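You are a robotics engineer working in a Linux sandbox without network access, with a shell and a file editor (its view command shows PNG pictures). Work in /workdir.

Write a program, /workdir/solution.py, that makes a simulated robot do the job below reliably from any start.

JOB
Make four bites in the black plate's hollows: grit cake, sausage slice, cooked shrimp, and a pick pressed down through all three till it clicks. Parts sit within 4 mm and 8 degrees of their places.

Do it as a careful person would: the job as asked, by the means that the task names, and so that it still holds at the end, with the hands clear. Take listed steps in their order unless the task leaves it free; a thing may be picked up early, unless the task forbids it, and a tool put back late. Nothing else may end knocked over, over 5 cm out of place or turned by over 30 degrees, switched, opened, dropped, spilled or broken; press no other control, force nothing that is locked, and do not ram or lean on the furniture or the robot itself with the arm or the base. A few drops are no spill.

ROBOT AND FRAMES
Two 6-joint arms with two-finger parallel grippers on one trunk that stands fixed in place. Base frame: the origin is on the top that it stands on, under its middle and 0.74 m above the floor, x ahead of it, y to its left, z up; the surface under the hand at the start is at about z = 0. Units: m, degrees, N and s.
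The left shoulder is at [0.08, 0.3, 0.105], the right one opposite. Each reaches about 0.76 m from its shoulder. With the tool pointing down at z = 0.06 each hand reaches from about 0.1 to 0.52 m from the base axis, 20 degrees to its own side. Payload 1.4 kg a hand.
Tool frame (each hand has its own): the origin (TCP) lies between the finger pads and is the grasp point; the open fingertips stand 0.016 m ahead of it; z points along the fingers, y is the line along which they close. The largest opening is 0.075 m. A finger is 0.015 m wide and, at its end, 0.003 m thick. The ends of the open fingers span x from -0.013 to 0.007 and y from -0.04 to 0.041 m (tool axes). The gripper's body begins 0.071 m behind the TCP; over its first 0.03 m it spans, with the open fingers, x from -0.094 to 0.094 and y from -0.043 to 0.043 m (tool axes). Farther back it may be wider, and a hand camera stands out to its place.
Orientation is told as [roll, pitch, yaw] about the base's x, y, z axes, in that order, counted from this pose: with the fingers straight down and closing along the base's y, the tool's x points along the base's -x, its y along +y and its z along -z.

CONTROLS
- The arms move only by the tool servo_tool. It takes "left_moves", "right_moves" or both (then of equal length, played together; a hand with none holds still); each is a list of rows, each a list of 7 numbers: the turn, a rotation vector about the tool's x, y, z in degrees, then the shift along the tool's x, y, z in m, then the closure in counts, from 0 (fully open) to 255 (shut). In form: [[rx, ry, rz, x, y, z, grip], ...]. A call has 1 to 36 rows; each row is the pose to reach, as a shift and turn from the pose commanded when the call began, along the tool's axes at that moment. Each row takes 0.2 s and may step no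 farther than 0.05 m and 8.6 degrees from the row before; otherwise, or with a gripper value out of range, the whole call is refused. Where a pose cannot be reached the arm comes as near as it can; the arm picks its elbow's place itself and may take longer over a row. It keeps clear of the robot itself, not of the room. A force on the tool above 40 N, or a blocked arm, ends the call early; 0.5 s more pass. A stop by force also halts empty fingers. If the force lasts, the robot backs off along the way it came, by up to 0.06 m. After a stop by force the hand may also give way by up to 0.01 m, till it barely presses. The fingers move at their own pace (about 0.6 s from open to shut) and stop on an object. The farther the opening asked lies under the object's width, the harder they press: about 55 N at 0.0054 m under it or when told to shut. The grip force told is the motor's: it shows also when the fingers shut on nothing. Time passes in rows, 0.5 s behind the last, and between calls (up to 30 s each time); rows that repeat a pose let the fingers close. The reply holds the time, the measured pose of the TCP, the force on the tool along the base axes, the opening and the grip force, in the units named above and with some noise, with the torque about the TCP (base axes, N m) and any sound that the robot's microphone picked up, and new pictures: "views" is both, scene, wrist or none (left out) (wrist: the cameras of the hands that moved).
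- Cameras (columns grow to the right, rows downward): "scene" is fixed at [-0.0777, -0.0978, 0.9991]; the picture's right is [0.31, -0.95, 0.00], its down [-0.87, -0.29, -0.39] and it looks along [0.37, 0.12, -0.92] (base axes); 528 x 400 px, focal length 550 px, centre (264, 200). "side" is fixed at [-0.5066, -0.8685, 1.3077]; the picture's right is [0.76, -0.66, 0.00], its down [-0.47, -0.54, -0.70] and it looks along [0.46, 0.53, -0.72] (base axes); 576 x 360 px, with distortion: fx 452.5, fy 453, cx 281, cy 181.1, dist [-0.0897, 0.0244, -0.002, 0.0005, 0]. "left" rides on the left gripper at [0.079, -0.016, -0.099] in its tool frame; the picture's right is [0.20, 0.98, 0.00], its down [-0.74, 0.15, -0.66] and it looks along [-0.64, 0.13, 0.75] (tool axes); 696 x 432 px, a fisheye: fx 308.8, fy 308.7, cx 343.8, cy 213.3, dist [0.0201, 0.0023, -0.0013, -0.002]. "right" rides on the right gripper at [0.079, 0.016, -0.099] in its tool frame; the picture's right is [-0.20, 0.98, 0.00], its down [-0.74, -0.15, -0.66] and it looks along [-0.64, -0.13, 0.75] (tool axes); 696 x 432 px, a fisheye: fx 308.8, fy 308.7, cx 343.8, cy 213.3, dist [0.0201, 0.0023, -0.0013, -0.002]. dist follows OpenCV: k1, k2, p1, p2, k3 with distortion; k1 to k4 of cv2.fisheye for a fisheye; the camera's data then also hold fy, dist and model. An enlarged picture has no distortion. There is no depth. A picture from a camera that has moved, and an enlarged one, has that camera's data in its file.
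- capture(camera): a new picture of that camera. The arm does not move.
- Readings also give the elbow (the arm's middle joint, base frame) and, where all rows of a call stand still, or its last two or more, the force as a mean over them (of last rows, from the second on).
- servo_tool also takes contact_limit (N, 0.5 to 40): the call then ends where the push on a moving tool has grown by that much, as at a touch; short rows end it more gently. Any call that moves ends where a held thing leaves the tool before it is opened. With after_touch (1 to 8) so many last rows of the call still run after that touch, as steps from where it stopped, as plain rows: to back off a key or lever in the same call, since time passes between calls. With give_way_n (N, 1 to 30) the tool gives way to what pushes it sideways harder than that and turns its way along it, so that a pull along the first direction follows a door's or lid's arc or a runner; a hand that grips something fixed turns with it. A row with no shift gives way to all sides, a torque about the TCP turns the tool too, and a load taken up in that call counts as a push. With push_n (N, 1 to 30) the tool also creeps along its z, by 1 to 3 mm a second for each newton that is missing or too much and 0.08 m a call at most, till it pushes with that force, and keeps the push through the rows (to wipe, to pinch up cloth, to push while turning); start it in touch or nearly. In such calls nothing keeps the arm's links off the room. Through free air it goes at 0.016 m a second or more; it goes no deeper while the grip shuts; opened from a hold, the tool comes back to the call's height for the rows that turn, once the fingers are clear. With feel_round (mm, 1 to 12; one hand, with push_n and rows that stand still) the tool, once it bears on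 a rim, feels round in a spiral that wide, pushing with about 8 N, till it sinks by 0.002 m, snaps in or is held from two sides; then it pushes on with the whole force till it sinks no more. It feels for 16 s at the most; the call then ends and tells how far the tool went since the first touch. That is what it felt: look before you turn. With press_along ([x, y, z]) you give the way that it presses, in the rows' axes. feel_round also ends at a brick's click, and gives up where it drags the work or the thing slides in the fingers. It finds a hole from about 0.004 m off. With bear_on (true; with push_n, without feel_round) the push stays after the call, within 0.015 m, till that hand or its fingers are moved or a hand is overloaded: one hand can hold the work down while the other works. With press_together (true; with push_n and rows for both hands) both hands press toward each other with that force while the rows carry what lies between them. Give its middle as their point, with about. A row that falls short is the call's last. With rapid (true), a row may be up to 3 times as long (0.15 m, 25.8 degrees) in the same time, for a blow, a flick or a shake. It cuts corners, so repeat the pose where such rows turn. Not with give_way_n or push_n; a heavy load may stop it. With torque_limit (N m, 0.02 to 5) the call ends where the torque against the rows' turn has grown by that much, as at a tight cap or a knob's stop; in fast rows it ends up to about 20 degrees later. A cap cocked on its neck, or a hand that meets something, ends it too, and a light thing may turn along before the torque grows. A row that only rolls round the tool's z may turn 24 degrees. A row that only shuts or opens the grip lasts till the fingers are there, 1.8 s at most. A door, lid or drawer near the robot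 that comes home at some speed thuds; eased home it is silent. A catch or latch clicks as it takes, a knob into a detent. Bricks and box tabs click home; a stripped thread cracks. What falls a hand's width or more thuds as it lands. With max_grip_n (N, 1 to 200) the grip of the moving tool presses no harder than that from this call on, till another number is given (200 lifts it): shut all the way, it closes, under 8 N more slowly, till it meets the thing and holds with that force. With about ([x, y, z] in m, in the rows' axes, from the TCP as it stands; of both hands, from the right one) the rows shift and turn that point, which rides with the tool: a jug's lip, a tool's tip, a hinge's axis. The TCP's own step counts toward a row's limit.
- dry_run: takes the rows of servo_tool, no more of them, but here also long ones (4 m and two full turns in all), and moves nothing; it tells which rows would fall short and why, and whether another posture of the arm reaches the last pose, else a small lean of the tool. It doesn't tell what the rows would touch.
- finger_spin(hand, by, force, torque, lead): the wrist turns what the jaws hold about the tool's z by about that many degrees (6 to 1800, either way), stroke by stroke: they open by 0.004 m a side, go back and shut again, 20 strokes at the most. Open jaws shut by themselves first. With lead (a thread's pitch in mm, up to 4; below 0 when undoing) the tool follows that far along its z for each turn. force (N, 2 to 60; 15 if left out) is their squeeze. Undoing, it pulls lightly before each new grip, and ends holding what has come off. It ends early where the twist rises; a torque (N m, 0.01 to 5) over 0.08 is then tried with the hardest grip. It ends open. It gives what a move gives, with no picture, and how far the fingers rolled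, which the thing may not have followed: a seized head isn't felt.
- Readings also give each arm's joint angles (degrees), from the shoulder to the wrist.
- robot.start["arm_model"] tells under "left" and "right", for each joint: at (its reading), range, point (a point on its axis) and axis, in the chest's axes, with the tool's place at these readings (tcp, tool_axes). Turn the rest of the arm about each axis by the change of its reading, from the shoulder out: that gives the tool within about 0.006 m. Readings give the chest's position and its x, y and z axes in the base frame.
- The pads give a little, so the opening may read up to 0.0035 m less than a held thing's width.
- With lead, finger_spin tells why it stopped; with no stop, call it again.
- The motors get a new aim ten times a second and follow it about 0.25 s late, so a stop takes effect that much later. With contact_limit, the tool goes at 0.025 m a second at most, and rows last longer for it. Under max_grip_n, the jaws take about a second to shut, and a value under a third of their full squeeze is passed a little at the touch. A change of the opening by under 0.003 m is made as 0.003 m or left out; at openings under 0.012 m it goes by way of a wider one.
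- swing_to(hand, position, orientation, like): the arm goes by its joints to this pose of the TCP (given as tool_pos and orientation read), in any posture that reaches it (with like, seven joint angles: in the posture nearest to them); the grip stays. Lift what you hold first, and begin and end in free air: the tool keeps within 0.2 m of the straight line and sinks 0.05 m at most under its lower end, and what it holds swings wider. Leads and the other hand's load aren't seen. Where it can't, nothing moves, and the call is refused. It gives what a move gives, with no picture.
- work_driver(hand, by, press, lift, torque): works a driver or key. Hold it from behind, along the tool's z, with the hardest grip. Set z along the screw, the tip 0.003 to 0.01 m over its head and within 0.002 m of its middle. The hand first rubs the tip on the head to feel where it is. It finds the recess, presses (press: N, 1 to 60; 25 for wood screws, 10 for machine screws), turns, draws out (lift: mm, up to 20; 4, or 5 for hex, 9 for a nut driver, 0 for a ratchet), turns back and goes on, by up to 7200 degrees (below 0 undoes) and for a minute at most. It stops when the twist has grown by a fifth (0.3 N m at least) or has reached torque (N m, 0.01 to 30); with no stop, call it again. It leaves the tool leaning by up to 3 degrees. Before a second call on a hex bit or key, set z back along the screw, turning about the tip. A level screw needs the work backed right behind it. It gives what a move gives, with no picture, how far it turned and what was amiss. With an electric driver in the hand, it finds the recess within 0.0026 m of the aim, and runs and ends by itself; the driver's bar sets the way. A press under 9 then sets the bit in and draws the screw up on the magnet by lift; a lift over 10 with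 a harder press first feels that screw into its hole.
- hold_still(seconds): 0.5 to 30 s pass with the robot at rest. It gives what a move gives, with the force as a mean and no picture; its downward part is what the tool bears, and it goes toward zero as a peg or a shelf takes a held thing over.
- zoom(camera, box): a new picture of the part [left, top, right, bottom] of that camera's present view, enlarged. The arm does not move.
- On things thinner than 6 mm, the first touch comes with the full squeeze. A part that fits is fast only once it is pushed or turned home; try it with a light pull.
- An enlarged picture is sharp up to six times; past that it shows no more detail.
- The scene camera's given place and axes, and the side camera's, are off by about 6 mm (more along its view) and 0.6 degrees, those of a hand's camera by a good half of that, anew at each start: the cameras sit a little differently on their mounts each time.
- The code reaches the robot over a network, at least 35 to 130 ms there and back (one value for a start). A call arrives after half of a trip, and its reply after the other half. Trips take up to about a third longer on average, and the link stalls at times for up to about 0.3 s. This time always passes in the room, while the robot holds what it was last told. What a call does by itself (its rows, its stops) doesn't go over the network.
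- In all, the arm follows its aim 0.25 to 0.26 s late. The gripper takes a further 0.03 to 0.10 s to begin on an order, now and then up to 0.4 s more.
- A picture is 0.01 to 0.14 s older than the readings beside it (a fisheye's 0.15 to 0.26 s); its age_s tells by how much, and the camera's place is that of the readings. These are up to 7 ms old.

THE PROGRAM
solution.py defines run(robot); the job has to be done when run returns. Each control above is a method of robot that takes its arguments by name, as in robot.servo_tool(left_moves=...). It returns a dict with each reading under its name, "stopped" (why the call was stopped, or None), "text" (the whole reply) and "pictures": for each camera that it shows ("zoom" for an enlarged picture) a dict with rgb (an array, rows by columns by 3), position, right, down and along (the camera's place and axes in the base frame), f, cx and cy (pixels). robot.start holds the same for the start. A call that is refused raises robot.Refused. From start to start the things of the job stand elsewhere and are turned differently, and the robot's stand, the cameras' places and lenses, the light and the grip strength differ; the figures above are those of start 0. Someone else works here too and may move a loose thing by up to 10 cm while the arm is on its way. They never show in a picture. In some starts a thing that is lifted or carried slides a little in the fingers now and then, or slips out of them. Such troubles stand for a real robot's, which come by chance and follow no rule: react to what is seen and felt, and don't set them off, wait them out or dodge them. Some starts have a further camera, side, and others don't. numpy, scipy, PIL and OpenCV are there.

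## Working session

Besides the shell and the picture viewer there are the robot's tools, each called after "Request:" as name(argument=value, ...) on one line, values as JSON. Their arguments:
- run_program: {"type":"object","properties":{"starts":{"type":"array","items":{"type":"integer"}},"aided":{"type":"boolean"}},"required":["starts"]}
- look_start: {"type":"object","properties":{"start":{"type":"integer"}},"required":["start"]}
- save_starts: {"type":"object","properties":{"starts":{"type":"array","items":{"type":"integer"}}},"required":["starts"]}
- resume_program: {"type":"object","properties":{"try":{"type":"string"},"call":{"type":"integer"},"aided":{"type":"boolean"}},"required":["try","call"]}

Start 0 reads:
clock: 0.0
left_tool_pos: [0.3924, 0.2953, 0.1161]
left_orientation: [-0.5, 1.7, 0.2]
left_ft_force: [0.5, -0.1, -0.1]
left_wrist_torque: [0.0, 0.01, 0.02]
left_opening: 0.0749
left_grasp_force: 0.2
left_joint angles: [0.5, 25.0, 0.0, 76.4, 80.4, 89.5, 0.7]
left_elbow: [0.1909, 0.2991, 0.3439]
right_tool_pos: [0.399, -0.2947, 0.1204]
right_orientation: [0.7, 1.0, 0.0]
right_ft_force: [0.2, -0.4, -0.1]
right_wrist_torque: [0.01, -0.01, 0.02]
right_opening: 0.0749
right_grasp_force: 0.0
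right_joint angles: [0.5, 26.0, 0.0, 73.8, 81.3, 89.3, 0.5]
right_elbow: [0.196, -0.2991, 0.342]
chest position: [0.0001, -0.0001, 0.1051]
chest axes: [[1.0, 0.0, 0.0], [0.0, 1.0, 0.0], [0.0, 0.0, 1.0]]
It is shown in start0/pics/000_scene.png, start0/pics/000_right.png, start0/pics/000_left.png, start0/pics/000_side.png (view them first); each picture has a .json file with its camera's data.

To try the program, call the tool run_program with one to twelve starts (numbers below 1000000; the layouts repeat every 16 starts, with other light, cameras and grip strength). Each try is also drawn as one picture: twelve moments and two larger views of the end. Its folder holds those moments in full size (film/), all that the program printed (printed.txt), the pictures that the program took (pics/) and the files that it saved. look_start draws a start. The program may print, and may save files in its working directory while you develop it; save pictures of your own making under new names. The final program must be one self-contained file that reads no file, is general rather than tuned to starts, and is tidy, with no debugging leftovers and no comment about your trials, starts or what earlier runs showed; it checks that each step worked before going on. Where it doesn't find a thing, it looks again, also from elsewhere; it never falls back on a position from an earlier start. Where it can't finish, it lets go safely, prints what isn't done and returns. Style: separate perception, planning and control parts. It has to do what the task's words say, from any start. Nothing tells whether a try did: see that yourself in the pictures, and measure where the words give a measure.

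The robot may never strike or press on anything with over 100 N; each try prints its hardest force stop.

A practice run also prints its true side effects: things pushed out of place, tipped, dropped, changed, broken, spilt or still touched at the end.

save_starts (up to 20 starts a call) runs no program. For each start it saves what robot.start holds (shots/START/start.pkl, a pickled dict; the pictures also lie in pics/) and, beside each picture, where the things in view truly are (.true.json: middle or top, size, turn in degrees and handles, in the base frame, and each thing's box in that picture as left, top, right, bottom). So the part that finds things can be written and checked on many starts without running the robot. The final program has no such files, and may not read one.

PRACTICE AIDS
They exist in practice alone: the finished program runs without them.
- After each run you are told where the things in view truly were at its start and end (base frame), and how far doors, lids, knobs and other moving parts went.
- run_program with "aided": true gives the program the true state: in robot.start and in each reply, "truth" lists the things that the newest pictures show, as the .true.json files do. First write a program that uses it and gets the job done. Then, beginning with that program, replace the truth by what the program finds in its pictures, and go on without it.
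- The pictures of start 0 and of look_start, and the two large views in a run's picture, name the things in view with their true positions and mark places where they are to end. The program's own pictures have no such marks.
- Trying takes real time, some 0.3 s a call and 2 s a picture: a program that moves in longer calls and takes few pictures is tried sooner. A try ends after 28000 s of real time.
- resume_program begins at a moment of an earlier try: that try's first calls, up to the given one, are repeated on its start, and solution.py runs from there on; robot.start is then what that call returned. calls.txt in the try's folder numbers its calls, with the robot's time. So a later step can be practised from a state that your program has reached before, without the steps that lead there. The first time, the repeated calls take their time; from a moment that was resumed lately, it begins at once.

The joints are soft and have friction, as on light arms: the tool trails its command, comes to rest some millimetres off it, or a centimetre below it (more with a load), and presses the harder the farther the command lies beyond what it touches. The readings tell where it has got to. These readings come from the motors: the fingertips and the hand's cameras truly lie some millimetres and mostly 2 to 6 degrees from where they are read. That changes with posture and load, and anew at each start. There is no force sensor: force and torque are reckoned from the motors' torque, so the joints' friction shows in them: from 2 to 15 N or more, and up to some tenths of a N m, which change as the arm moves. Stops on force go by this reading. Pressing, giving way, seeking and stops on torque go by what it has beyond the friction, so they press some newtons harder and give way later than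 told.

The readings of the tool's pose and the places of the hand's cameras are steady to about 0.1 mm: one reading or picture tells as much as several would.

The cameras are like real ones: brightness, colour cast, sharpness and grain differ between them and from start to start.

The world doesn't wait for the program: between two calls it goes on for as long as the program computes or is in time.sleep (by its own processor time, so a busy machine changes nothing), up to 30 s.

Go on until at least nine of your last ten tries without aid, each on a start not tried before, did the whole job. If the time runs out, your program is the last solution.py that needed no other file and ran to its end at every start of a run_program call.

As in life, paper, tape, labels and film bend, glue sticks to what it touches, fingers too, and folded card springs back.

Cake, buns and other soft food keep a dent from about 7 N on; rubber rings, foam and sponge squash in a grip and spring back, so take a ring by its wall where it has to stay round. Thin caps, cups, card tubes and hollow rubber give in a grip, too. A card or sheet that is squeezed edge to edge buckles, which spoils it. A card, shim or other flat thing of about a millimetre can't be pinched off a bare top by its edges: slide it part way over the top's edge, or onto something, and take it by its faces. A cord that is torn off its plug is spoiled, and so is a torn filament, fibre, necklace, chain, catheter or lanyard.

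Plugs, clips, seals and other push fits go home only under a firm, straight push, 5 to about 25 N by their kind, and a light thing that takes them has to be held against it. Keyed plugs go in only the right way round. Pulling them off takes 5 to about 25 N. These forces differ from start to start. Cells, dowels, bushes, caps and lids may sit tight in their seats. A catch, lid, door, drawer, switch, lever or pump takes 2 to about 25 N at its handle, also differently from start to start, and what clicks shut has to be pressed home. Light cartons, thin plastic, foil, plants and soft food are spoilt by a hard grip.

```bash
cd /workdir; ls -laR . | head -50; for f in start0/pics/*.json; do echo $f; cat $f; echo; done; nproc; python3 -c "import cv2,scipy,numpy;print(cv2.__version__,scipy.__version__,numpy.__version__)"
```

```text
.:
total 16
drwxr-xr-x  4 agent agent 4096 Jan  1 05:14 .
drwxr-xr-x 22 root  root  4096 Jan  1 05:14 ..
drwxr-xr-x  2 agent agent 4096 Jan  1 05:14 pics
drwxr-xr-x  3 agent agent 4096 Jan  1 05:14 start0

./pics:
total 8
drwxr-xr-x 2 agent agent 4096 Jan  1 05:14 .
drwxr-xr-x 4 agent agent 4096 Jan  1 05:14 ..

./start0:
total 12
drwxr-xr-x 3 agent agent 4096 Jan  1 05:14 .
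drwxr-xr-x 4 agent agent 4096 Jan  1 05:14 ..
drwxr-xr-x 2 agent agent 4096 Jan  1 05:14 pics

./start0/pics:
total 1528
drwxr-xr-x 2 agent agent   4096 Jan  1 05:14 .
drwxr-xr-x 3 agent agent   4096 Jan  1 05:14 ..
-rw-r--r-- 1 agent agent    273 Jan  1  1970 000_left.json
-rw-r--r-- 1 agent agent 457411 Jan  1  1970 000_left.png
-rw-r--r-- 1 agent agent    272 Jan  1  1970 000_right.json
-rw-r--r-- 1 agent agent 399203 Jan  1  1970 000_right.png
-rw-r--r-- 1 agent agent    200 Jan  1  1970 000_scene.json
-rw-r--r-- 1 agent agent 358997 Jan  1  1970 000_scene.png
-rw-r--r-- 1 agent agent    278 Jan  1  1970 000_side.json
-rw-r--r-- 1 agent agent 319161 Jan  1  1970 000_side.png
start0/pics/000_left.json
{"position": [0.316, 0.2796, 0.2176], "right": [-0.2056, 0.9786, -0.002], "down": [0.7568, 0.1602, 0.6336], "along": [0.6204, 0.1287, -0.7736], "f": 308.8, "cx": 343.8, "cy": 213.3, "fy": 308.7, "dist": [0.0201, 0.0023, -0.0013, -0.002], "model": "fisheye", "age_s": 0.172}
start0/pics/000_right.json
{"position": [0.3221, -0.28, 0.2215], "right": [0.2038, 0.979, 0.0074], "down": [0.7497, -0.1609, 0.642], "along": [0.6296, -0.1253, -0.7667], "f": 308.8, "cx": 343.8, "cy": 213.3, "fy": 308.7, "dist": [0.0201, 0.0023, -0.0013, -0.002], "model": "fisheye", "age_s": 0.197}
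start0/pics/000_scene.json
{"position": [-0.0777, -0.0978, 0.9991], "right": [0.3147, -0.9492, 0.0], "down": [-0.8745, -0.2899, -0.3889], "along": [0.3692, 0.1224, -0.9213], "f": 549.5, "cx": 264.0, "cy": 200.0, "age_s": 0.037}
start0/pics/000_side.json
{"position": [-0.5066, -0.8685, 1.3077], "right": [0.7554, -0.6553, 0.0], "down": [-0.4696, -0.5412, -0.6975], "along": [0.4571, 0.5269, -0.7165], "f": 452.5, "cx": 281.0, "cy": 181.1, "fy": 453.0, "dist": [-0.0897, 0.0244, -0.002, 0.0005, 0], "model": "radial", "age_s": 0.018}
2
4.12.0 1.16.1 2.3.5
```

View /workdir/start0/pics/000_scene.png

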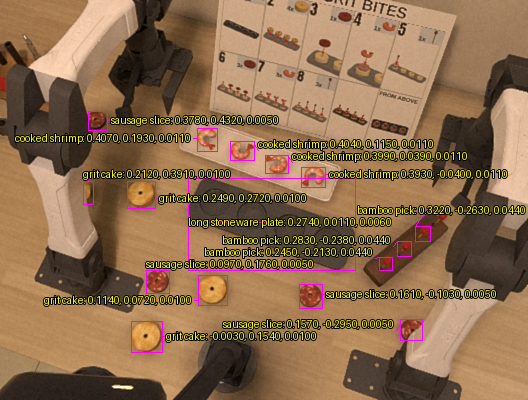

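View /workdir/start0/pics/000_right.png

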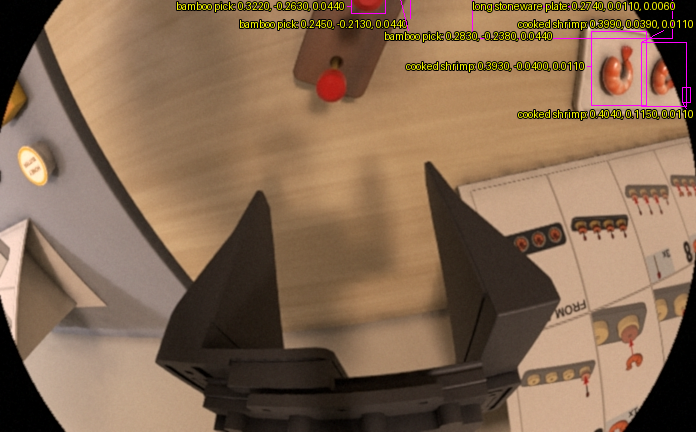

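View /workdir/start0/pics/000_left.png

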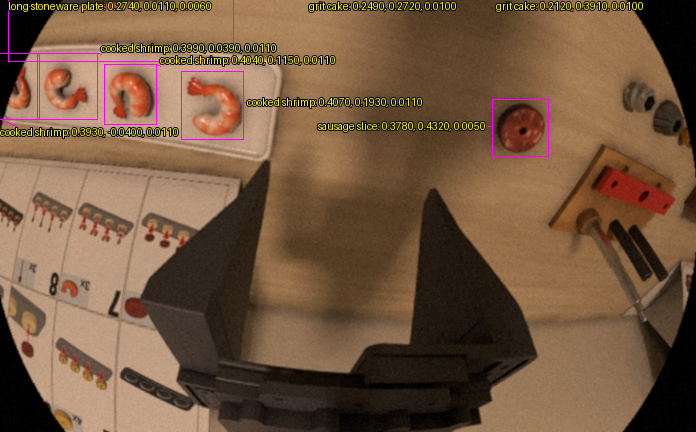

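View /workdir/start0/pics/000_side.png

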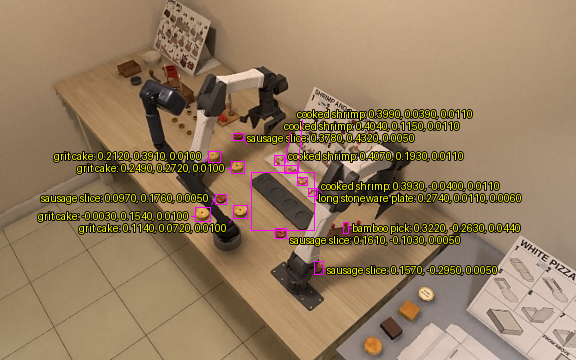

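Request:
save_starts(starts=[0,1,2,3,4,5,6,7,8,9,10,11,12,13,14,15])

```text
shots/0: start.pkl, pics/000_scene.true.json, pics/000_right.true.json, pics/000_left.true.json, pics/000_side.true.json
shots/1: start.pkl, pics/000_scene.true.json, pics/000_right.true.json, pics/000_left.true.json, pics/000_side.true.json
shots/2: start.pkl, pics/000_scene.true.json, pics/000_right.true.json, pics/000_left.true.json, pics/000_side.true.json
shots/3: start.pkl, pics/000_scene.true.json, pics/000_right.true.json, pics/000_left.true.json, pics/000_side.true.json
shots/4: start.pkl, pics/000_scene.true.json, pics/000_right.true.json, pics/000_left.true.json, pics/000_side.true.json
shots/5: start.pkl, pics/000_scene.true.json, pics/000_right.true.json, pics/000_left.true.json, pics/000_side.true.json
shots/6: start.pkl, pics/000_scene.true.json, pics/000_right.true.json, pics/000_left.true.json, pics/000_side.true.json
shots/7: start.pkl, pics/000_scene.true.json, pics/000_right.true.json, pics/000_left.true.json, pics/000_side.true.json
shots/8: start.pkl, pics/000_scene.true.json, pics/000_right.true.json, pics/000_left.true.json, pics/000_side.true.json
shots/9: start.pkl, pics/000_scene.true.json, pics/000_right.true.json, pics/000_left.true.json, pics/000_side.true.json
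shots/10: start.pkl, pics/000_scene.true.json, pics/000_right.true.json, pics/000_left.true.json, pics/000_side.true.json
shots/11: start.pkl, pics/000_scene.true.json, pics/000_right.true.json, pics/000_left.true.json, pics/000_side.true.json
shots/12: start.pkl, pics/000_scene.true.json, pics/000_right.true.json, pics/000_left.true.json, pics/000_side.true.json
shots/13: start.pkl, pics/000_scene.true.json, pics/000_right.true.json, pics/000_left.true.json, pics/000_side.true.json
shots/14: start.pkl, pics/000_scene.true.json, pics/000_right.true.json, pics/000_left.true.json, pics/000_side.true.json
shots/15: start.pkl, pics/000_scene.true.json, pics/000_right.true.json, pics/000_left.true.json, pics/000_side.true.json
```

Request:
look_start(start=1)

```text
clock: 0.0
left_tool_pos: [0.3993, 0.2944, 0.1161]
left_orientation: [-0.7, 0.1, 0.1]
left_ft_force: [0.2, -1.1, -0.1]
left_wrist_torque: [-0.01, 0.0, 0.02]
left_opening: 0.075
left_grasp_force: 0.1
left_joint angles: [0.5, 25.1, 0.0, 76.0, 79.1, 89.3, 0.6]
left_elbow: [0.1921, 0.299, 0.344]
right_tool_pos: [0.3986, -0.2954, 0.1206]
right_orientation: [0.5, 1.1, -0.2]
right_ft_force: [0.5, 0.5, -0.6]
right_wrist_torque: [-0.03, -0.02, -0.03]
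right_opening: 0.075
right_grasp_force: 0.2
right_joint angles: [0.4, 26.0, 0.0, 73.7, 81.4, 89.5, 0.6]
right_elbow: [0.196, -0.299, 0.3419]
chest position: [-0.0001, 0.0001, 0.105]
chest axes: [[1.0, 0.0, 0.0], [0.0, 1.0, 0.0], [0.0, 0.0, 1.0]]
pictures: runs/002_start1/pics/000_scene.png, runs/002_start1/pics/000_right.png, runs/002_start1/pics/000_left.png, runs/002_start1/pics/000_side.png
```

```bash
cd /workdir; ls; ls shots/0 shots/0/pics; cat shots/0/pics/000_scene.true.json; python3 -c "
import pickle
d=pickle.load(open('shots/0/start.pkl','rb'))
for k,v in d.items():
    if k=='pictures':
        for c,p in v.items(): print(c,{a:(b.shape if hasattr(b,'shape') else b) for a,b in p.items()})
    else: print(k,repr(v))
"
```

```text
pics
runs
shots
start0
shots/0:
pics
start.pkl

shots/0/pics:
000_left.json
000_left.png
000_left.true.json
000_right.json
000_right.png
000_right.true.json
000_scene.json
000_scene.png
000_scene.true.json
000_side.json
000_side.png
000_side.true.json
{"time_s": 0.0, "things": [{"name": "long stoneware plate", "centre": [0.274, 0.011, 0.006], "size": [0.324, 0.092, 0.012], "yaw": -92.0, "tilt": 0, "foot_top_z": [0.0, 0.012], "box": [188, 178, 355, 270]}, {"name": "grit cake", "centre": [0.212, 0.391, 0.01], "size": [0.052, 0.052, 0.02], "yaw": 170.0, "tilt": 0, "foot_top_z": [0.0, 0.02], "box": [83, 181, 93, 204]}, {"name": "sausage slice", "centre": [0.097, 0.176, 0.005], "size": [0.042, 0.04, 0.01], "yaw": -150.0, "tilt": 0, "foot_top_z": [0.0, 0.01], "box": [146, 270, 169, 293]}, {"name": "cooked shrimp", "centre": [0.407, 0.193, 0.011], "size": [0.043, 0.047, 0.015], "yaw": -83.0, "tilt": 0, "foot_top_z": [0.004, 0.019], "box": [197, 128, 217, 151]}, {"name": "grit cake", "centre": [0.114, 0.072, 0.01], "size": [0.052, 0.052, 0.02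], "yaw": 99.0, "tilt": 0, "foot_top_z": [0.0, 0.02], "box": [198, 275, 227, 305]}, {"name": "sausage slice", "centre": [0.378, 0.432, 0.005], "size": [0.042, 0.04, 0.01], "yaw": -38.0, "tilt": 0, "foot_top_z": [0.0, 0.01], "box": [88, 111, 107, 130]}, {"name": "cooked shrimp", "centre": [0.404, 0.115, 0.011], "size": [0.043, 0.047, 0.015], "yaw": 7.0, "tilt": 0, "foot_top_z": [0.004, 0.019], "box": [230, 141, 254, 160]}, {"name": "grit cake", "centre": [0.249, 0.272, 0.01], "size": [0.052, 0.052, 0.02], "yaw": -54.0, "tilt": 0, "foot_top_z": [0.0, 0.02], "box": [127, 181, 155, 208]}, {"name": "sausage slice", "centre": [0.161, -0.103, 0.005], "size": [0.042, 0.04, 0.01], "yaw": -109.0, "tilt": 0, "foot_top_z": [0.0, 0.01], "box": [299, 284, 322, 308]}, {"name": "cooked shrimp", "centre": [0.399, 0.039, 0.011], "size": [0.043, 0.047, 0.015], "yaw": 122.0, "tilt": 0, "foot_top_z": [0.004, 0.019], "box": [265, 155, 288, 173]}, {"name": "grit cake", "centre": [-0.003, 0.154, 0.01], "size": [0.052, 0.052, 0.02], "yaw": -169.0, "tilt": 0, "foot_top_z": [0.0, 0.02], "box": [131, 321, 162, 352]}, {"name": "sausage slice", "centre": [0.157, -0.295, 0.005], "size": [0.042, 0.04, 0.01], "yaw": -13.0, "tilt": 0, "foot_top_z": [0.0, 0.01], "box": [400, 319, 422, 340]}, {"name": "cooked shrimp", "centre": [0.393, -0.04, 0.011], "size": [0.043, 0.047, 0.015], "yaw": -163.0, "tilt": 0, "foot_top_z": [0.004, 0.019], "box": [301, 167, 325, 187]}, {"name": "bamboo pick", "centre": [0.245, -0.213, 0.044], "size": [0.014, 0.014, 0.078], "yaw": -123.0, "tilt": 3, "foot_top_z": [0.005, 0.083], "box": [379, 257, 392, 270]}, {"name": "bamboo pick", "centre": [0.283, -0.238, 0.044], "size": [0.014, 0.014, 0.078], "yaw": -123.0, "tilt": 3, "foot_top_z": [0.005, 0.083], "box": [397, 241, 411, 256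]}, {"name": "bamboo pick", "centre": [0.322, -0.263, 0.044], "size": [0.014, 0.014, 0.078], "yaw": -123.0, "tilt": 3, "foot_top_z": [0.005, 0.083], "box": [415, 226, 430, 241]}]}stopped None
text 'clock: 0.0\nleft_tool_pos: [0.3924, 0.2953, 0.1161]\nleft_orientation: [-0.5, 1.7, 0.2]\nleft_ft_force: [0.5, -0.1, -0.1]\nleft_wrist_torque: [0.0, 0.01, 0.02]\nleft_opening: 0.0749\nleft_grasp_force: 0.2\nleft_joint angles: [0.5, 25.0, 0.0, 76.4, 80.4, 89.5, 0.7]\nleft_elbow: [0.1909, 0.2991, 0.3439]\nright_tool_pos: [0.399, -0.2947, 0.1204]\nright_orientation: [0.7, 1.0, 0.0]\nright_ft_force: [0.2, -0.4, -0.1]\nright_wrist_torque: [0.01, -0.01, 0.02]\nright_opening: 0.0749\nright_grasp_force: 0.0\nright_joint angles: [0.5, 26.0, 0.0, 73.8, 81.3, 89.3, 0.5]\nright_elbow: [0.196, -0.2991, 0.342]\nchest position: [0.0001, -0.0001, 0.1051]\nchest axes: [[1.0, 0.0, 0.0], [0.0, 1.0, 0.0], [0.0, 0.0, 1.0]]'
clock 0.0
left_tool_pos [0.3924, 0.2953, 0.1161]
left_orientation [-0.5, 1.7, 0.2]
left_ft_force [0.5, -0.1, -0.1]
left_wrist_torque [0.0, 0.01, 0.02]
left_opening 0.0749
left_grasp_force 0.2
left_joint angles [0.5, 25.0, 0.0, 76.4, 80.4, 89.5, 0.7]
left_elbow [0.1909, 0.2991, 0.3439]
right_tool_pos [0.399, -0.2947, 0.1204]
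right_orientation [0.7, 1.0, 0.0]
right_ft_force [0.2, -0.4, -0.1]
right_wrist_torque [0.01, -0.01, 0.02]
right_opening 0.0749
right_grasp_force 0.0
right_joint angles [0.5, 26.0, 0.0, 73.8, 81.3, 89.3, 0.5]
right_elbow [0.196, -0.2991, 0.342]
chest position [0.0001, -0.0001, 0.1051]
chest axes [[1.0, 0.0, 0.0], [0.0, 1.0, 0.0], [0.0, 0.0, 1.0]]
scene {'position': (3,), 'right': (3,), 'down': (3,), 'along': (3,), 'f': 549.5, 'cx': 264.0, 'cy': 200.0, 'age_s': 0.037, 'rgb': (400, 528, 3)}
right {'position': (3,), 'right': (3,), 'down': (3,), 'along': (3,), 'f': 308.8, 'cx': 343.8, 'cy': 213.3, 'fy': 308.7, 'dist': (4,), 'model': 'fisheye', 'age_s': 0.197, 'rgb': (432, 696, 3)}
left {'position': (3,), 'right': (3,), 'down': (3,), 'along': (3,), 'f': 308.8, 'cx': 343.8, 'cy': 213.3, 'fy': 308.7, 'dist': (4,), 'model': 'fisheye', 'age_s': 0.172, 'rgb': (432, 696, 3)}
side {'position': (3,), 'right': (3,), 'down': (3,), 'along': (3,), 'f': 452.5, 'cx': 281.0, 'cy': 181.1, 'fy': 453.0, 'dist': (5,), 'model': 'radial', 'age_s': 0.018, 'rgb': (360, 576, 3)}
arm_model {'left': {'at': [0.5, 24.97, 0.0, 76.36, 80.36, 89.52, 0.68], 'range': [[-148.0, 173.0], [-88.0, 118.0], [0.0, 0.0], [2.0, 175.0], [-88.0, 88.0], [2.0, 178.0], [-118.0, 118.0]], 'point': [[0.06, 0.3, -0.0409], [0.08, 0.2998, 0.0], [0.08, 0.2998, 0.0], [0.1915, 0.2988, 0.2394], [0.4435, 0.2966, 0.25], [0.4808, 0.2963, 0.1749], [0.4402, 0.2964, 0.1408]], 'axis': [[0.0, 0.0, -1.0], [0.0088, 1.0, 0.0], [0.0, 0.0, 0.0], [0.0088, 1.0, 0.0], [0.0088, 1.0, 0.0], [0.9995, -0.0088, -0.0296], [0.0297, 0.0081, 0.9995]], 'slides': [False, False, False, False, False, False, False], 'tcp': [0.3924, 0.2952, 0.0111], 'tool_axes': [[-0.9996, -0.0031, 0.0297], [-0.0033, 1.0, -0.008], [-0.0297, -0.0081, -0.9995]]}, 'right': {'at': [0.5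, 26.0, 0.0, 73.75, 81.29, 89.33, 0.52], 'range': [[-148.0, 173.0], [-88.0, 118.0], [0.0, 0.0], [2.0, 175.0], [-88.0, 88.0], [2.0, 178.0], [-118.0, 118.0]], 'point': [[0.06, -0.3, -0.0409], [0.08, -0.2998, 0.0], [0.08, -0.2998, 0.0], [0.1957, -0.2988, 0.2373], [0.4473, -0.2966, 0.255], [0.4855, -0.2963, 0.1803], [0.4453, -0.2962, 0.1457]], 'axis': [[0.0, 0.0, 1.0], [-0.0087, 1.0, 0.0], [0.0, 0.0, 0.0], [-0.0087, 1.0, 0.0], [-0.0087, 1.0, 0.0], [-0.9998, -0.0087, 0.0181], [-0.0182, 0.0115, -0.9998]], 'slides': [False, False, False, False, False, False, False], 'tcp': [0.399, -0.2947, 0.0155], 'tool_axes': [[-0.9998, 0.0003, 0.0182], [0.0005, 0.9999, 0.0115], [-0.0182, 0.0115, -0.9998]]}}
```

```bash
cd /workdir; mkdir -p tmp; cat > tmp/mont.py <<'E'
import pickle,cv2,numpy as np,json
for g in range(4):
    ims=[]
    for s in range(g*4,g*4+4):
        d=pickle.load(open(f'shots/{s}/start.pkl','rb'))
        im=cv2.resize(d['pictures']['scene']['rgb'][...,::-1],None,fx=1.6,fy=1.6,interpolation=cv2.INTER_CUBIC)
        cv2.putText(im,str(s),(5,25),0,1,(0,255,0),2)
        ims.append(im)
    cv2.imwrite(f'tmp/m{g}.png',np.vstack([np.hstack(ims[:2]),np.hstack(ims[2:])]))
for s in range(16):
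    d=pickle.load(open(f'shots/{s}/start.pkl','rb'))
    p=d['pictures']['scene']
    print(s,list(d['pictures']),p['position'],p['along'],p['f'],p['rgb'].shape)
    T={}
    for c in d['pictures']:
        for t in json.load(open(f'shots/{s}/pics/000_{c}.true.json'))['things']:
            T[(t['name'],tuple(t['centre']))]=t
    for n in sorted(set(k[0] for k in T)):
        print('   ',n,[(t['centre'][:2],t['yaw']) if 'sh' in n or 'pl' in n else t['centre'][:2] for k,t in T.items() if k[0]==n], set(tuple(t['size']) for k,t in T.items() if k[0]==n))
E
python3 tmp/mont.py
```

```text
0 ['scene', 'right', 'left', 'side'] [-0.0777 -0.0978  0.9991] [ 0.3692  0.1224 -0.9213] 549.5 (400, 528, 3)
    bamboo pick [[0.245, -0.213], [0.283, -0.238], [0.322, -0.263]] {(0.014, 0.014, 0.078)}
    cooked shrimp [([0.407, 0.193], -83.0), ([0.404, 0.115], 7.0), ([0.399, 0.039], 122.0), ([0.393, -0.04], -163.0)] {(0.043, 0.047, 0.015)}
    grit cake [[0.212, 0.391], [0.114, 0.072], [0.249, 0.272], [-0.003, 0.154]] {(0.052, 0.052, 0.02)}
    long stoneware plate [([0.274, 0.011], -92.0)] {(0.324, 0.092, 0.012)}
    sausage slice [[0.097, 0.176], [0.378, 0.432], [0.161, -0.103], [0.157, -0.295]] {(0.042, 0.04, 0.01)}
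1 ['scene', 'right', 'left', 'side'] [ 0.3402 -0.0225  1.0208] [-0.0701 -0.0471 -0.9964] 441.6 (400, 528, 3)
    bamboo pick [[0.245, -0.339], [0.291, -0.345], [0.337, -0.352]] {(0.014, 0.014, 0.078)}
    cooked shrimp [([0.406, 0.034], -75.0), ([0.415, -0.044], 15.0), ([0.421, -0.12], 130.0), ([0.428, -0.198], -155.0)] {(0.043, 0.047, 0.015)}
    grit cake [[0.065, 0.146], [0.284, 0.254], [0.405, 0.159], [0.137, 0.037]] {(0.052, 0.052, 0.02)}
    long stoneware plate [([0.271, -0.075], -92.0)] {(0.324, 0.092, 0.012)}
    sausage slice [[0.392, 0.276], [0.477, 0.253], [0.13, -0.066], [0.137, -0.161]] {(0.042, 0.04, 0.01)}
2 ['scene', 'right', 'left', 'side'] [-0.1516  0.2864  1.3998] [ 0.3216 -0.0768 -0.9437] 549.5 (400, 528, 3)
    bamboo pick [[0.381, -0.082], [0.427, -0.081], [0.473, -0.08]] {(0.014, 0.014, 0.078)}
    cooked shrimp [([0.441, 0.272], -74.0), ([0.45, 0.194], 16.0), ([0.458, 0.118], 131.0), ([0.466, 0.04], -154.0)] {(0.043, 0.047, 0.015)}
    grit cake [[0.326, 0.456], [0.108, 0.49], [0.162, 0.168], [0.159, 0.343]] {(0.052, 0.052, 0.02)}
    long stoneware plate [([0.306, 0.217], 85.0)] {(0.324, 0.092, 0.012)}
    sausage slice [[0.413, 0.502], [0.501, 0.574], [0.16, 0.247], [0.249, -0.028]] {(0.042, 0.04, 0.01)}
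3 ['scene', 'right', 'left', 'side'] [-0.1105  0.4406  1.3078] [ 0.2841 -0.2767 -0.918 ] 549.5 (400, 528, 3)
    bamboo pick [[0.229, -0.247], [0.272, -0.229], [0.315, -0.212]] {(0.014, 0.014, 0.078)}
    cooked shrimp [([0.329, 0.157], -72.0), ([0.341, 0.08], 18.0), ([0.35, 0.004], 133.0), ([0.36, -0.074], -152.0)] {(0.043, 0.047, 0.015)}
    grit cake [[0.339, 0.359], [0.189, 0.343], [0.068, 0.135], [0.317, 0.462]] {(0.052, 0.052, 0.02)}
    long stoneware plate [([0.197, 0.023], -87.0)] {(0.324, 0.092, 0.012)}
    sausage slice [[0.496, 0.322], [0.187, 0.238], [0.086, 0.049], [0.007, -0.095]] {(0.042, 0.04, 0.01)}
4 ['scene', 'right', 'left', 'side'] [ 0.1038 -0.1991  1.0861] [ 0.2104  0.0512 -0.9763] 537.2 (400, 528, 3)
    bamboo pick [[0.319, -0.491], [0.364, -0.5], [0.409, -0.509]] {(0.014, 0.014, 0.078)}
    cooked shrimp [([0.463, -0.081], -85.0), ([0.458, -0.159], 5.0), ([0.451, -0.235], 120.0), ([0.444, -0.313], -165.0)] {(0.043, 0.047, 0.015)}
    grit cake [[0.462, 0.164], [0.079, -0.107], [0.607, 0.098], [0.34, 0.175]] {(0.052, 0.052, 0.02)}
    long stoneware plate [([0.293, -0.161], -91.0)] {(0.324, 0.092, 0.012)}
    sausage slice [[0.093, 0.03], [0.336, 0.057], [0.256, -0.571], [0.615, -0.477]] {(0.042, 0.04, 0.01)}
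5 ['scene', 'right', 'left', 'side'] [0.0364 0.3298 1.0345] [ 0.3159 -0.1589 -0.9354] 549.5 (400, 528, 3)
    bamboo pick [[0.331, -0.147], [0.375, -0.16], [0.419, -0.173]] {(0.014, 0.014, 0.078)}
    cooked shrimp [([0.438, 0.217], -80.0), ([0.438, 0.14], 10.0), ([0.437, 0.063], 125.0), ([0.436, -0.016], -160.0)] {(0.043, 0.047, 0.015)}
    grit cake [[0.478, 0.521], [0.301, 0.412], [0.398, 0.388], [0.192, 0.356]] {(0.052, 0.052, 0.02)}
    long stoneware plate [([0.312, 0.075], -94.0)] {(0.324, 0.092, 0.012)}
    sausage slice [[0.158, 0.228], [0.486, 0.404], [0.202, -0.014], [0.543, -0.212]] {(0.042, 0.04, 0.01)}
6 ['scene', 'right', 'left', 'side'] [-0.1098  0.1786  1.3679] [ 0.337  -0.0387 -0.9407] 549.5 (400, 528, 3)
    bamboo pick [[0.305, -0.151], [0.349, -0.139], [0.393, -0.127]] {(0.014, 0.014, 0.078)}
    cooked shrimp [([0.446, 0.221], -76.0), ([0.452, 0.143], 14.0), ([0.457, 0.067], 129.0), ([0.462, -0.011], -156.0)] {(0.043, 0.047, 0.015)}
    grit cake [[0.352, 0.468], [0.513, 0.355], [0.181, 0.289], [0.393, 0.385]] {(0.052, 0.052, 0.02)}
    long stoneware plate [([0.323, 0.121], -87.0)] {(0.324, 0.092, 0.012)}
    sausage slice [[0.211, 0.14], [0.427, 0.53], [0.171, 0.039], [0.161, -0.149]] {(0.042, 0.04, 0.01)}
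7 ['scene', 'right', 'left', 'side'] [ 0.0788 -0.083   1.0026] [ 0.3009  0.1249 -0.9454] 549.5 (400, 528, 3)
    bamboo pick [[0.36, -0.173], [0.405, -0.185], [0.449, -0.196]] {(0.014, 0.014, 0.078)}
    cooked shrimp [([0.481, 0.205], -81.0), ([0.48, 0.127], 9.0), ([0.479, 0.05], 124.0), ([0.476, -0.028], -161.0)] {(0.043, 0.047, 0.015)}
    grit cake [[0.151, -0.035], [0.306, 0.277], [0.341, 0.39], [0.19, 0.057]] {(0.052, 0.052, 0.02)}
    long stoneware plate [([0.322, 0.063], -89.0)] {(0.324, 0.092, 0.012)}
    sausage slice [[0.528, 0.365], [0.196, 0.311], [0.42, -0.279], [0.233, -0.092]] {(0.042, 0.04, 0.01)}
8 ['scene', 'right', 'left', 'side'] [0.348  0.0135 1.0384] [-0.0182  0.0553 -0.9983] 400.4 (400, 528, 3)
    bamboo pick [[0.272, -0.162], [0.317, -0.169], [0.362, -0.176]] {(0.014, 0.014, 0.078)}
    cooked shrimp [([0.414, 0.187], -76.0), ([0.42, 0.109], 14.0), ([0.424, 0.033], 129.0), ([0.428, -0.046], -156.0)] {(0.043, 0.047, 0.015)}
    grit cake [[0.179, 0.139], [0.385, 0.37], [0.308, 0.275], [0.222, 0.263]] {(0.052, 0.052, 0.02)}
    long stoneware plate [([0.27, 0.046], -91.0)] {(0.324, 0.092, 0.012)}
    sausage slice [[0.107, 0.18], [0.53, 0.321], [0.322, -0.314], [0.11, 0.059]] {(0.042, 0.04, 0.01)}
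9 ['scene', 'right', 'left', 'side'] [0.3889 0.2679 1.4313] [-0.067  -0.091  -0.9936] 549.5 (400, 528, 3)
    bamboo pick [[0.266, -0.138], [0.311, -0.131], [0.357, -0.124]] {(0.014, 0.014, 0.078)}
    cooked shrimp [([0.429, 0.212], -76.0), ([0.435, 0.134], 14.0), ([0.44, 0.058], 129.0), ([0.444, -0.021], -156.0)] {(0.043, 0.047, 0.015)}
    grit cake [[0.268, 0.388], [0.319, 0.482], [0.129, 0.176], [0.214, 0.483]] {(0.052, 0.052, 0.02)}
    long stoneware plate [([0.315, 0.142], -93.0)] {(0.324, 0.092, 0.012)}
    sausage slice [[0.413, 0.363], [0.602, 0.391], [0.214, 0.035], [0.458, -0.263]] {(0.042, 0.04, 0.01)}
10 ['scene', 'right', 'left', 'side'] [ 0.1325 -0.0898  1.0091] [ 0.2239  0.1254 -0.9665] 479.8 (400, 528, 3)
    bamboo pick [[0.36, -0.175], [0.405, -0.166], [0.45, -0.157]] {(0.014, 0.014, 0.078)}
    cooked shrimp [([0.435, 0.238], -72.0), ([0.448, 0.161], 18.0), ([0.458, 0.085], 133.0), ([0.469, 0.008], -152.0)] {(0.043, 0.047, 0.015)}
    grit cake [[0.12, 0.061], [0.608, 0.382], [0.207, 0.198], [0.305, 0.363]] {(0.052, 0.052, 0.02)}
    long stoneware plate [([0.312, 0.102], -91.0)] {(0.324, 0.092, 0.012)}
    sausage slice [[0.499, 0.37], [0.373, 0.441], [0.137, -0.172], [0.182, -0.04]] {(0.042, 0.04, 0.01)}
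11 ['scene', 'right', 'left', 'side'] [0.033  0.0954 1.0684] [ 0.2666 -0.1359 -0.9542] 489.0 (400, 528, 3)
    bamboo pick [[0.243, -0.406], [0.289, -0.404], [0.335, -0.403]] {(0.014, 0.014, 0.078)}
    cooked shrimp [([0.474, 0.054], -89.0), ([0.462, -0.023], 1.0), ([0.449, -0.099], 116.0), ([0.435, -0.176], -169.0)] {(0.043, 0.047, 0.015)}
    grit cake [[0.072, 0.121], [0.465, 0.225], [0.188, -0.139], [0.169, 0.206]] {(0.052, 0.052, 0.02)}
    long stoneware plate [([0.297, -0.121], -91.0)] {(0.324, 0.092, 0.012)}
    sausage slice [[0.257, 0.2], [0.363, 0.315], [0.132, -0.38], [0.43, -0.505]] {(0.042, 0.04, 0.01)}
12 ['scene', 'right', 'left', 'side'] [ 0.0518 -0.0953  1.0203] [ 0.2569  0.1008 -0.9612] 465.9 (400, 528, 3)
    bamboo pick [[0.311, -0.186], [0.357, -0.186], [0.403, -0.185]] {(0.014, 0.014, 0.078)}
    cooked shrimp [([0.445, 0.225], -82.0), ([0.444, 0.147], 8.0), ([0.44, 0.07], 123.0), ([0.437, -0.008], -162.0)] {(0.043, 0.047, 0.015)}
    grit cake [[0.201, 0.282], [0.4, 0.477], [0.376, 0.344], [0.601, 0.357]] {(0.052, 0.052, 0.02)}
    long stoneware plate [([0.201, 0.051], 122.0)] {(0.324, 0.092, 0.012)}
    sausage slice [[0.524, 0.362], [0.282, 0.459], [0.528, -0.187], [0.172, -0.156]] {(0.042, 0.04, 0.01)}
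13 ['scene', 'right', 'left', 'side'] [-0.0214 -0.3143  1.363 ] [ 0.2673  0.1714 -0.9482] 549.5 (400, 528, 3)
    bamboo pick [[0.349, -0.361], [0.39, -0.383], [0.431, -0.404]] {(0.014, 0.014, 0.078)}
    cooked shrimp [([0.445, 0.098], -76.0), ([0.452, 0.02], 14.0), ([0.457, -0.057], 129.0), ([0.462, -0.135], -156.0)] {(0.043, 0.047, 0.015)}
    grit cake [[0.2, 0.246], [0.111, 0.131], [0.202, 0.147], [0.481, 0.328]] {(0.052, 0.052, 0.02)}
    long stoneware plate [([0.291, -0.115], -86.0)] {(0.324, 0.092, 0.012)}
    sausage slice [[0.308, 0.132], [0.409, 0.255], [0.235, -0.38], [0.176, -0.067]] {(0.042, 0.04, 0.01)}
14 ['scene', 'right', 'left', 'side'] [-0.0257 -0.0228  0.9791] [ 0.342   0.0265 -0.9393] 505.8 (400, 528, 3)
    bamboo pick [[0.252, -0.161], [0.298, -0.168], [0.343, -0.175]] {(0.014, 0.014, 0.078)}
    cooked shrimp [([0.472, 0.151], -81.0), ([0.472, 0.073], 9.0), ([0.47, -0.004], 124.0), ([0.467, -0.082], -161.0)] {(0.043, 0.047, 0.015)}
    grit cake [[0.072, 0.133], [0.47, 0.261], [0.2, 0.104], [0.288, 0.294]] {(0.052, 0.052, 0.02)}
    long stoneware plate [([0.333, 0.044], -89.0)] {(0.324, 0.092, 0.012)}
    sausage slice [[0.564, 0.268], [0.392, 0.323], [0.057, -0.119], [0.37, -0.352]] {(0.042, 0.04, 0.01)}
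15 ['scene', 'right', 'left', 'side'] [0.4052 0.2486 1.0734] [-0.1262 -0.1058 -0.9863] 417.4 (400, 528, 3)
    bamboo pick [[0.314, -0.183], [0.36, -0.175], [0.405, -0.168]] {(0.014, 0.014, 0.078)}
    cooked shrimp [([0.367, 0.249], -85.0), ([0.361, 0.171], 5.0), ([0.354, 0.095], 120.0), ([0.346, 0.017], -165.0)] {(0.043, 0.047, 0.015)}
    grit cake [[0.065, 0.465], [0.238, 0.444], [0.298, 0.357], [0.354, 0.528]] {(0.052, 0.052, 0.02)}
    long stoneware plate [([0.205, 0.079], -84.0)] {(0.324, 0.092, 0.012)}
    sausage slice [[-0.029, 0.32], [0.563, 0.392], [0.073, 0.116], [0.209, -0.22]] {(0.042, 0.04, 0.01)}
```

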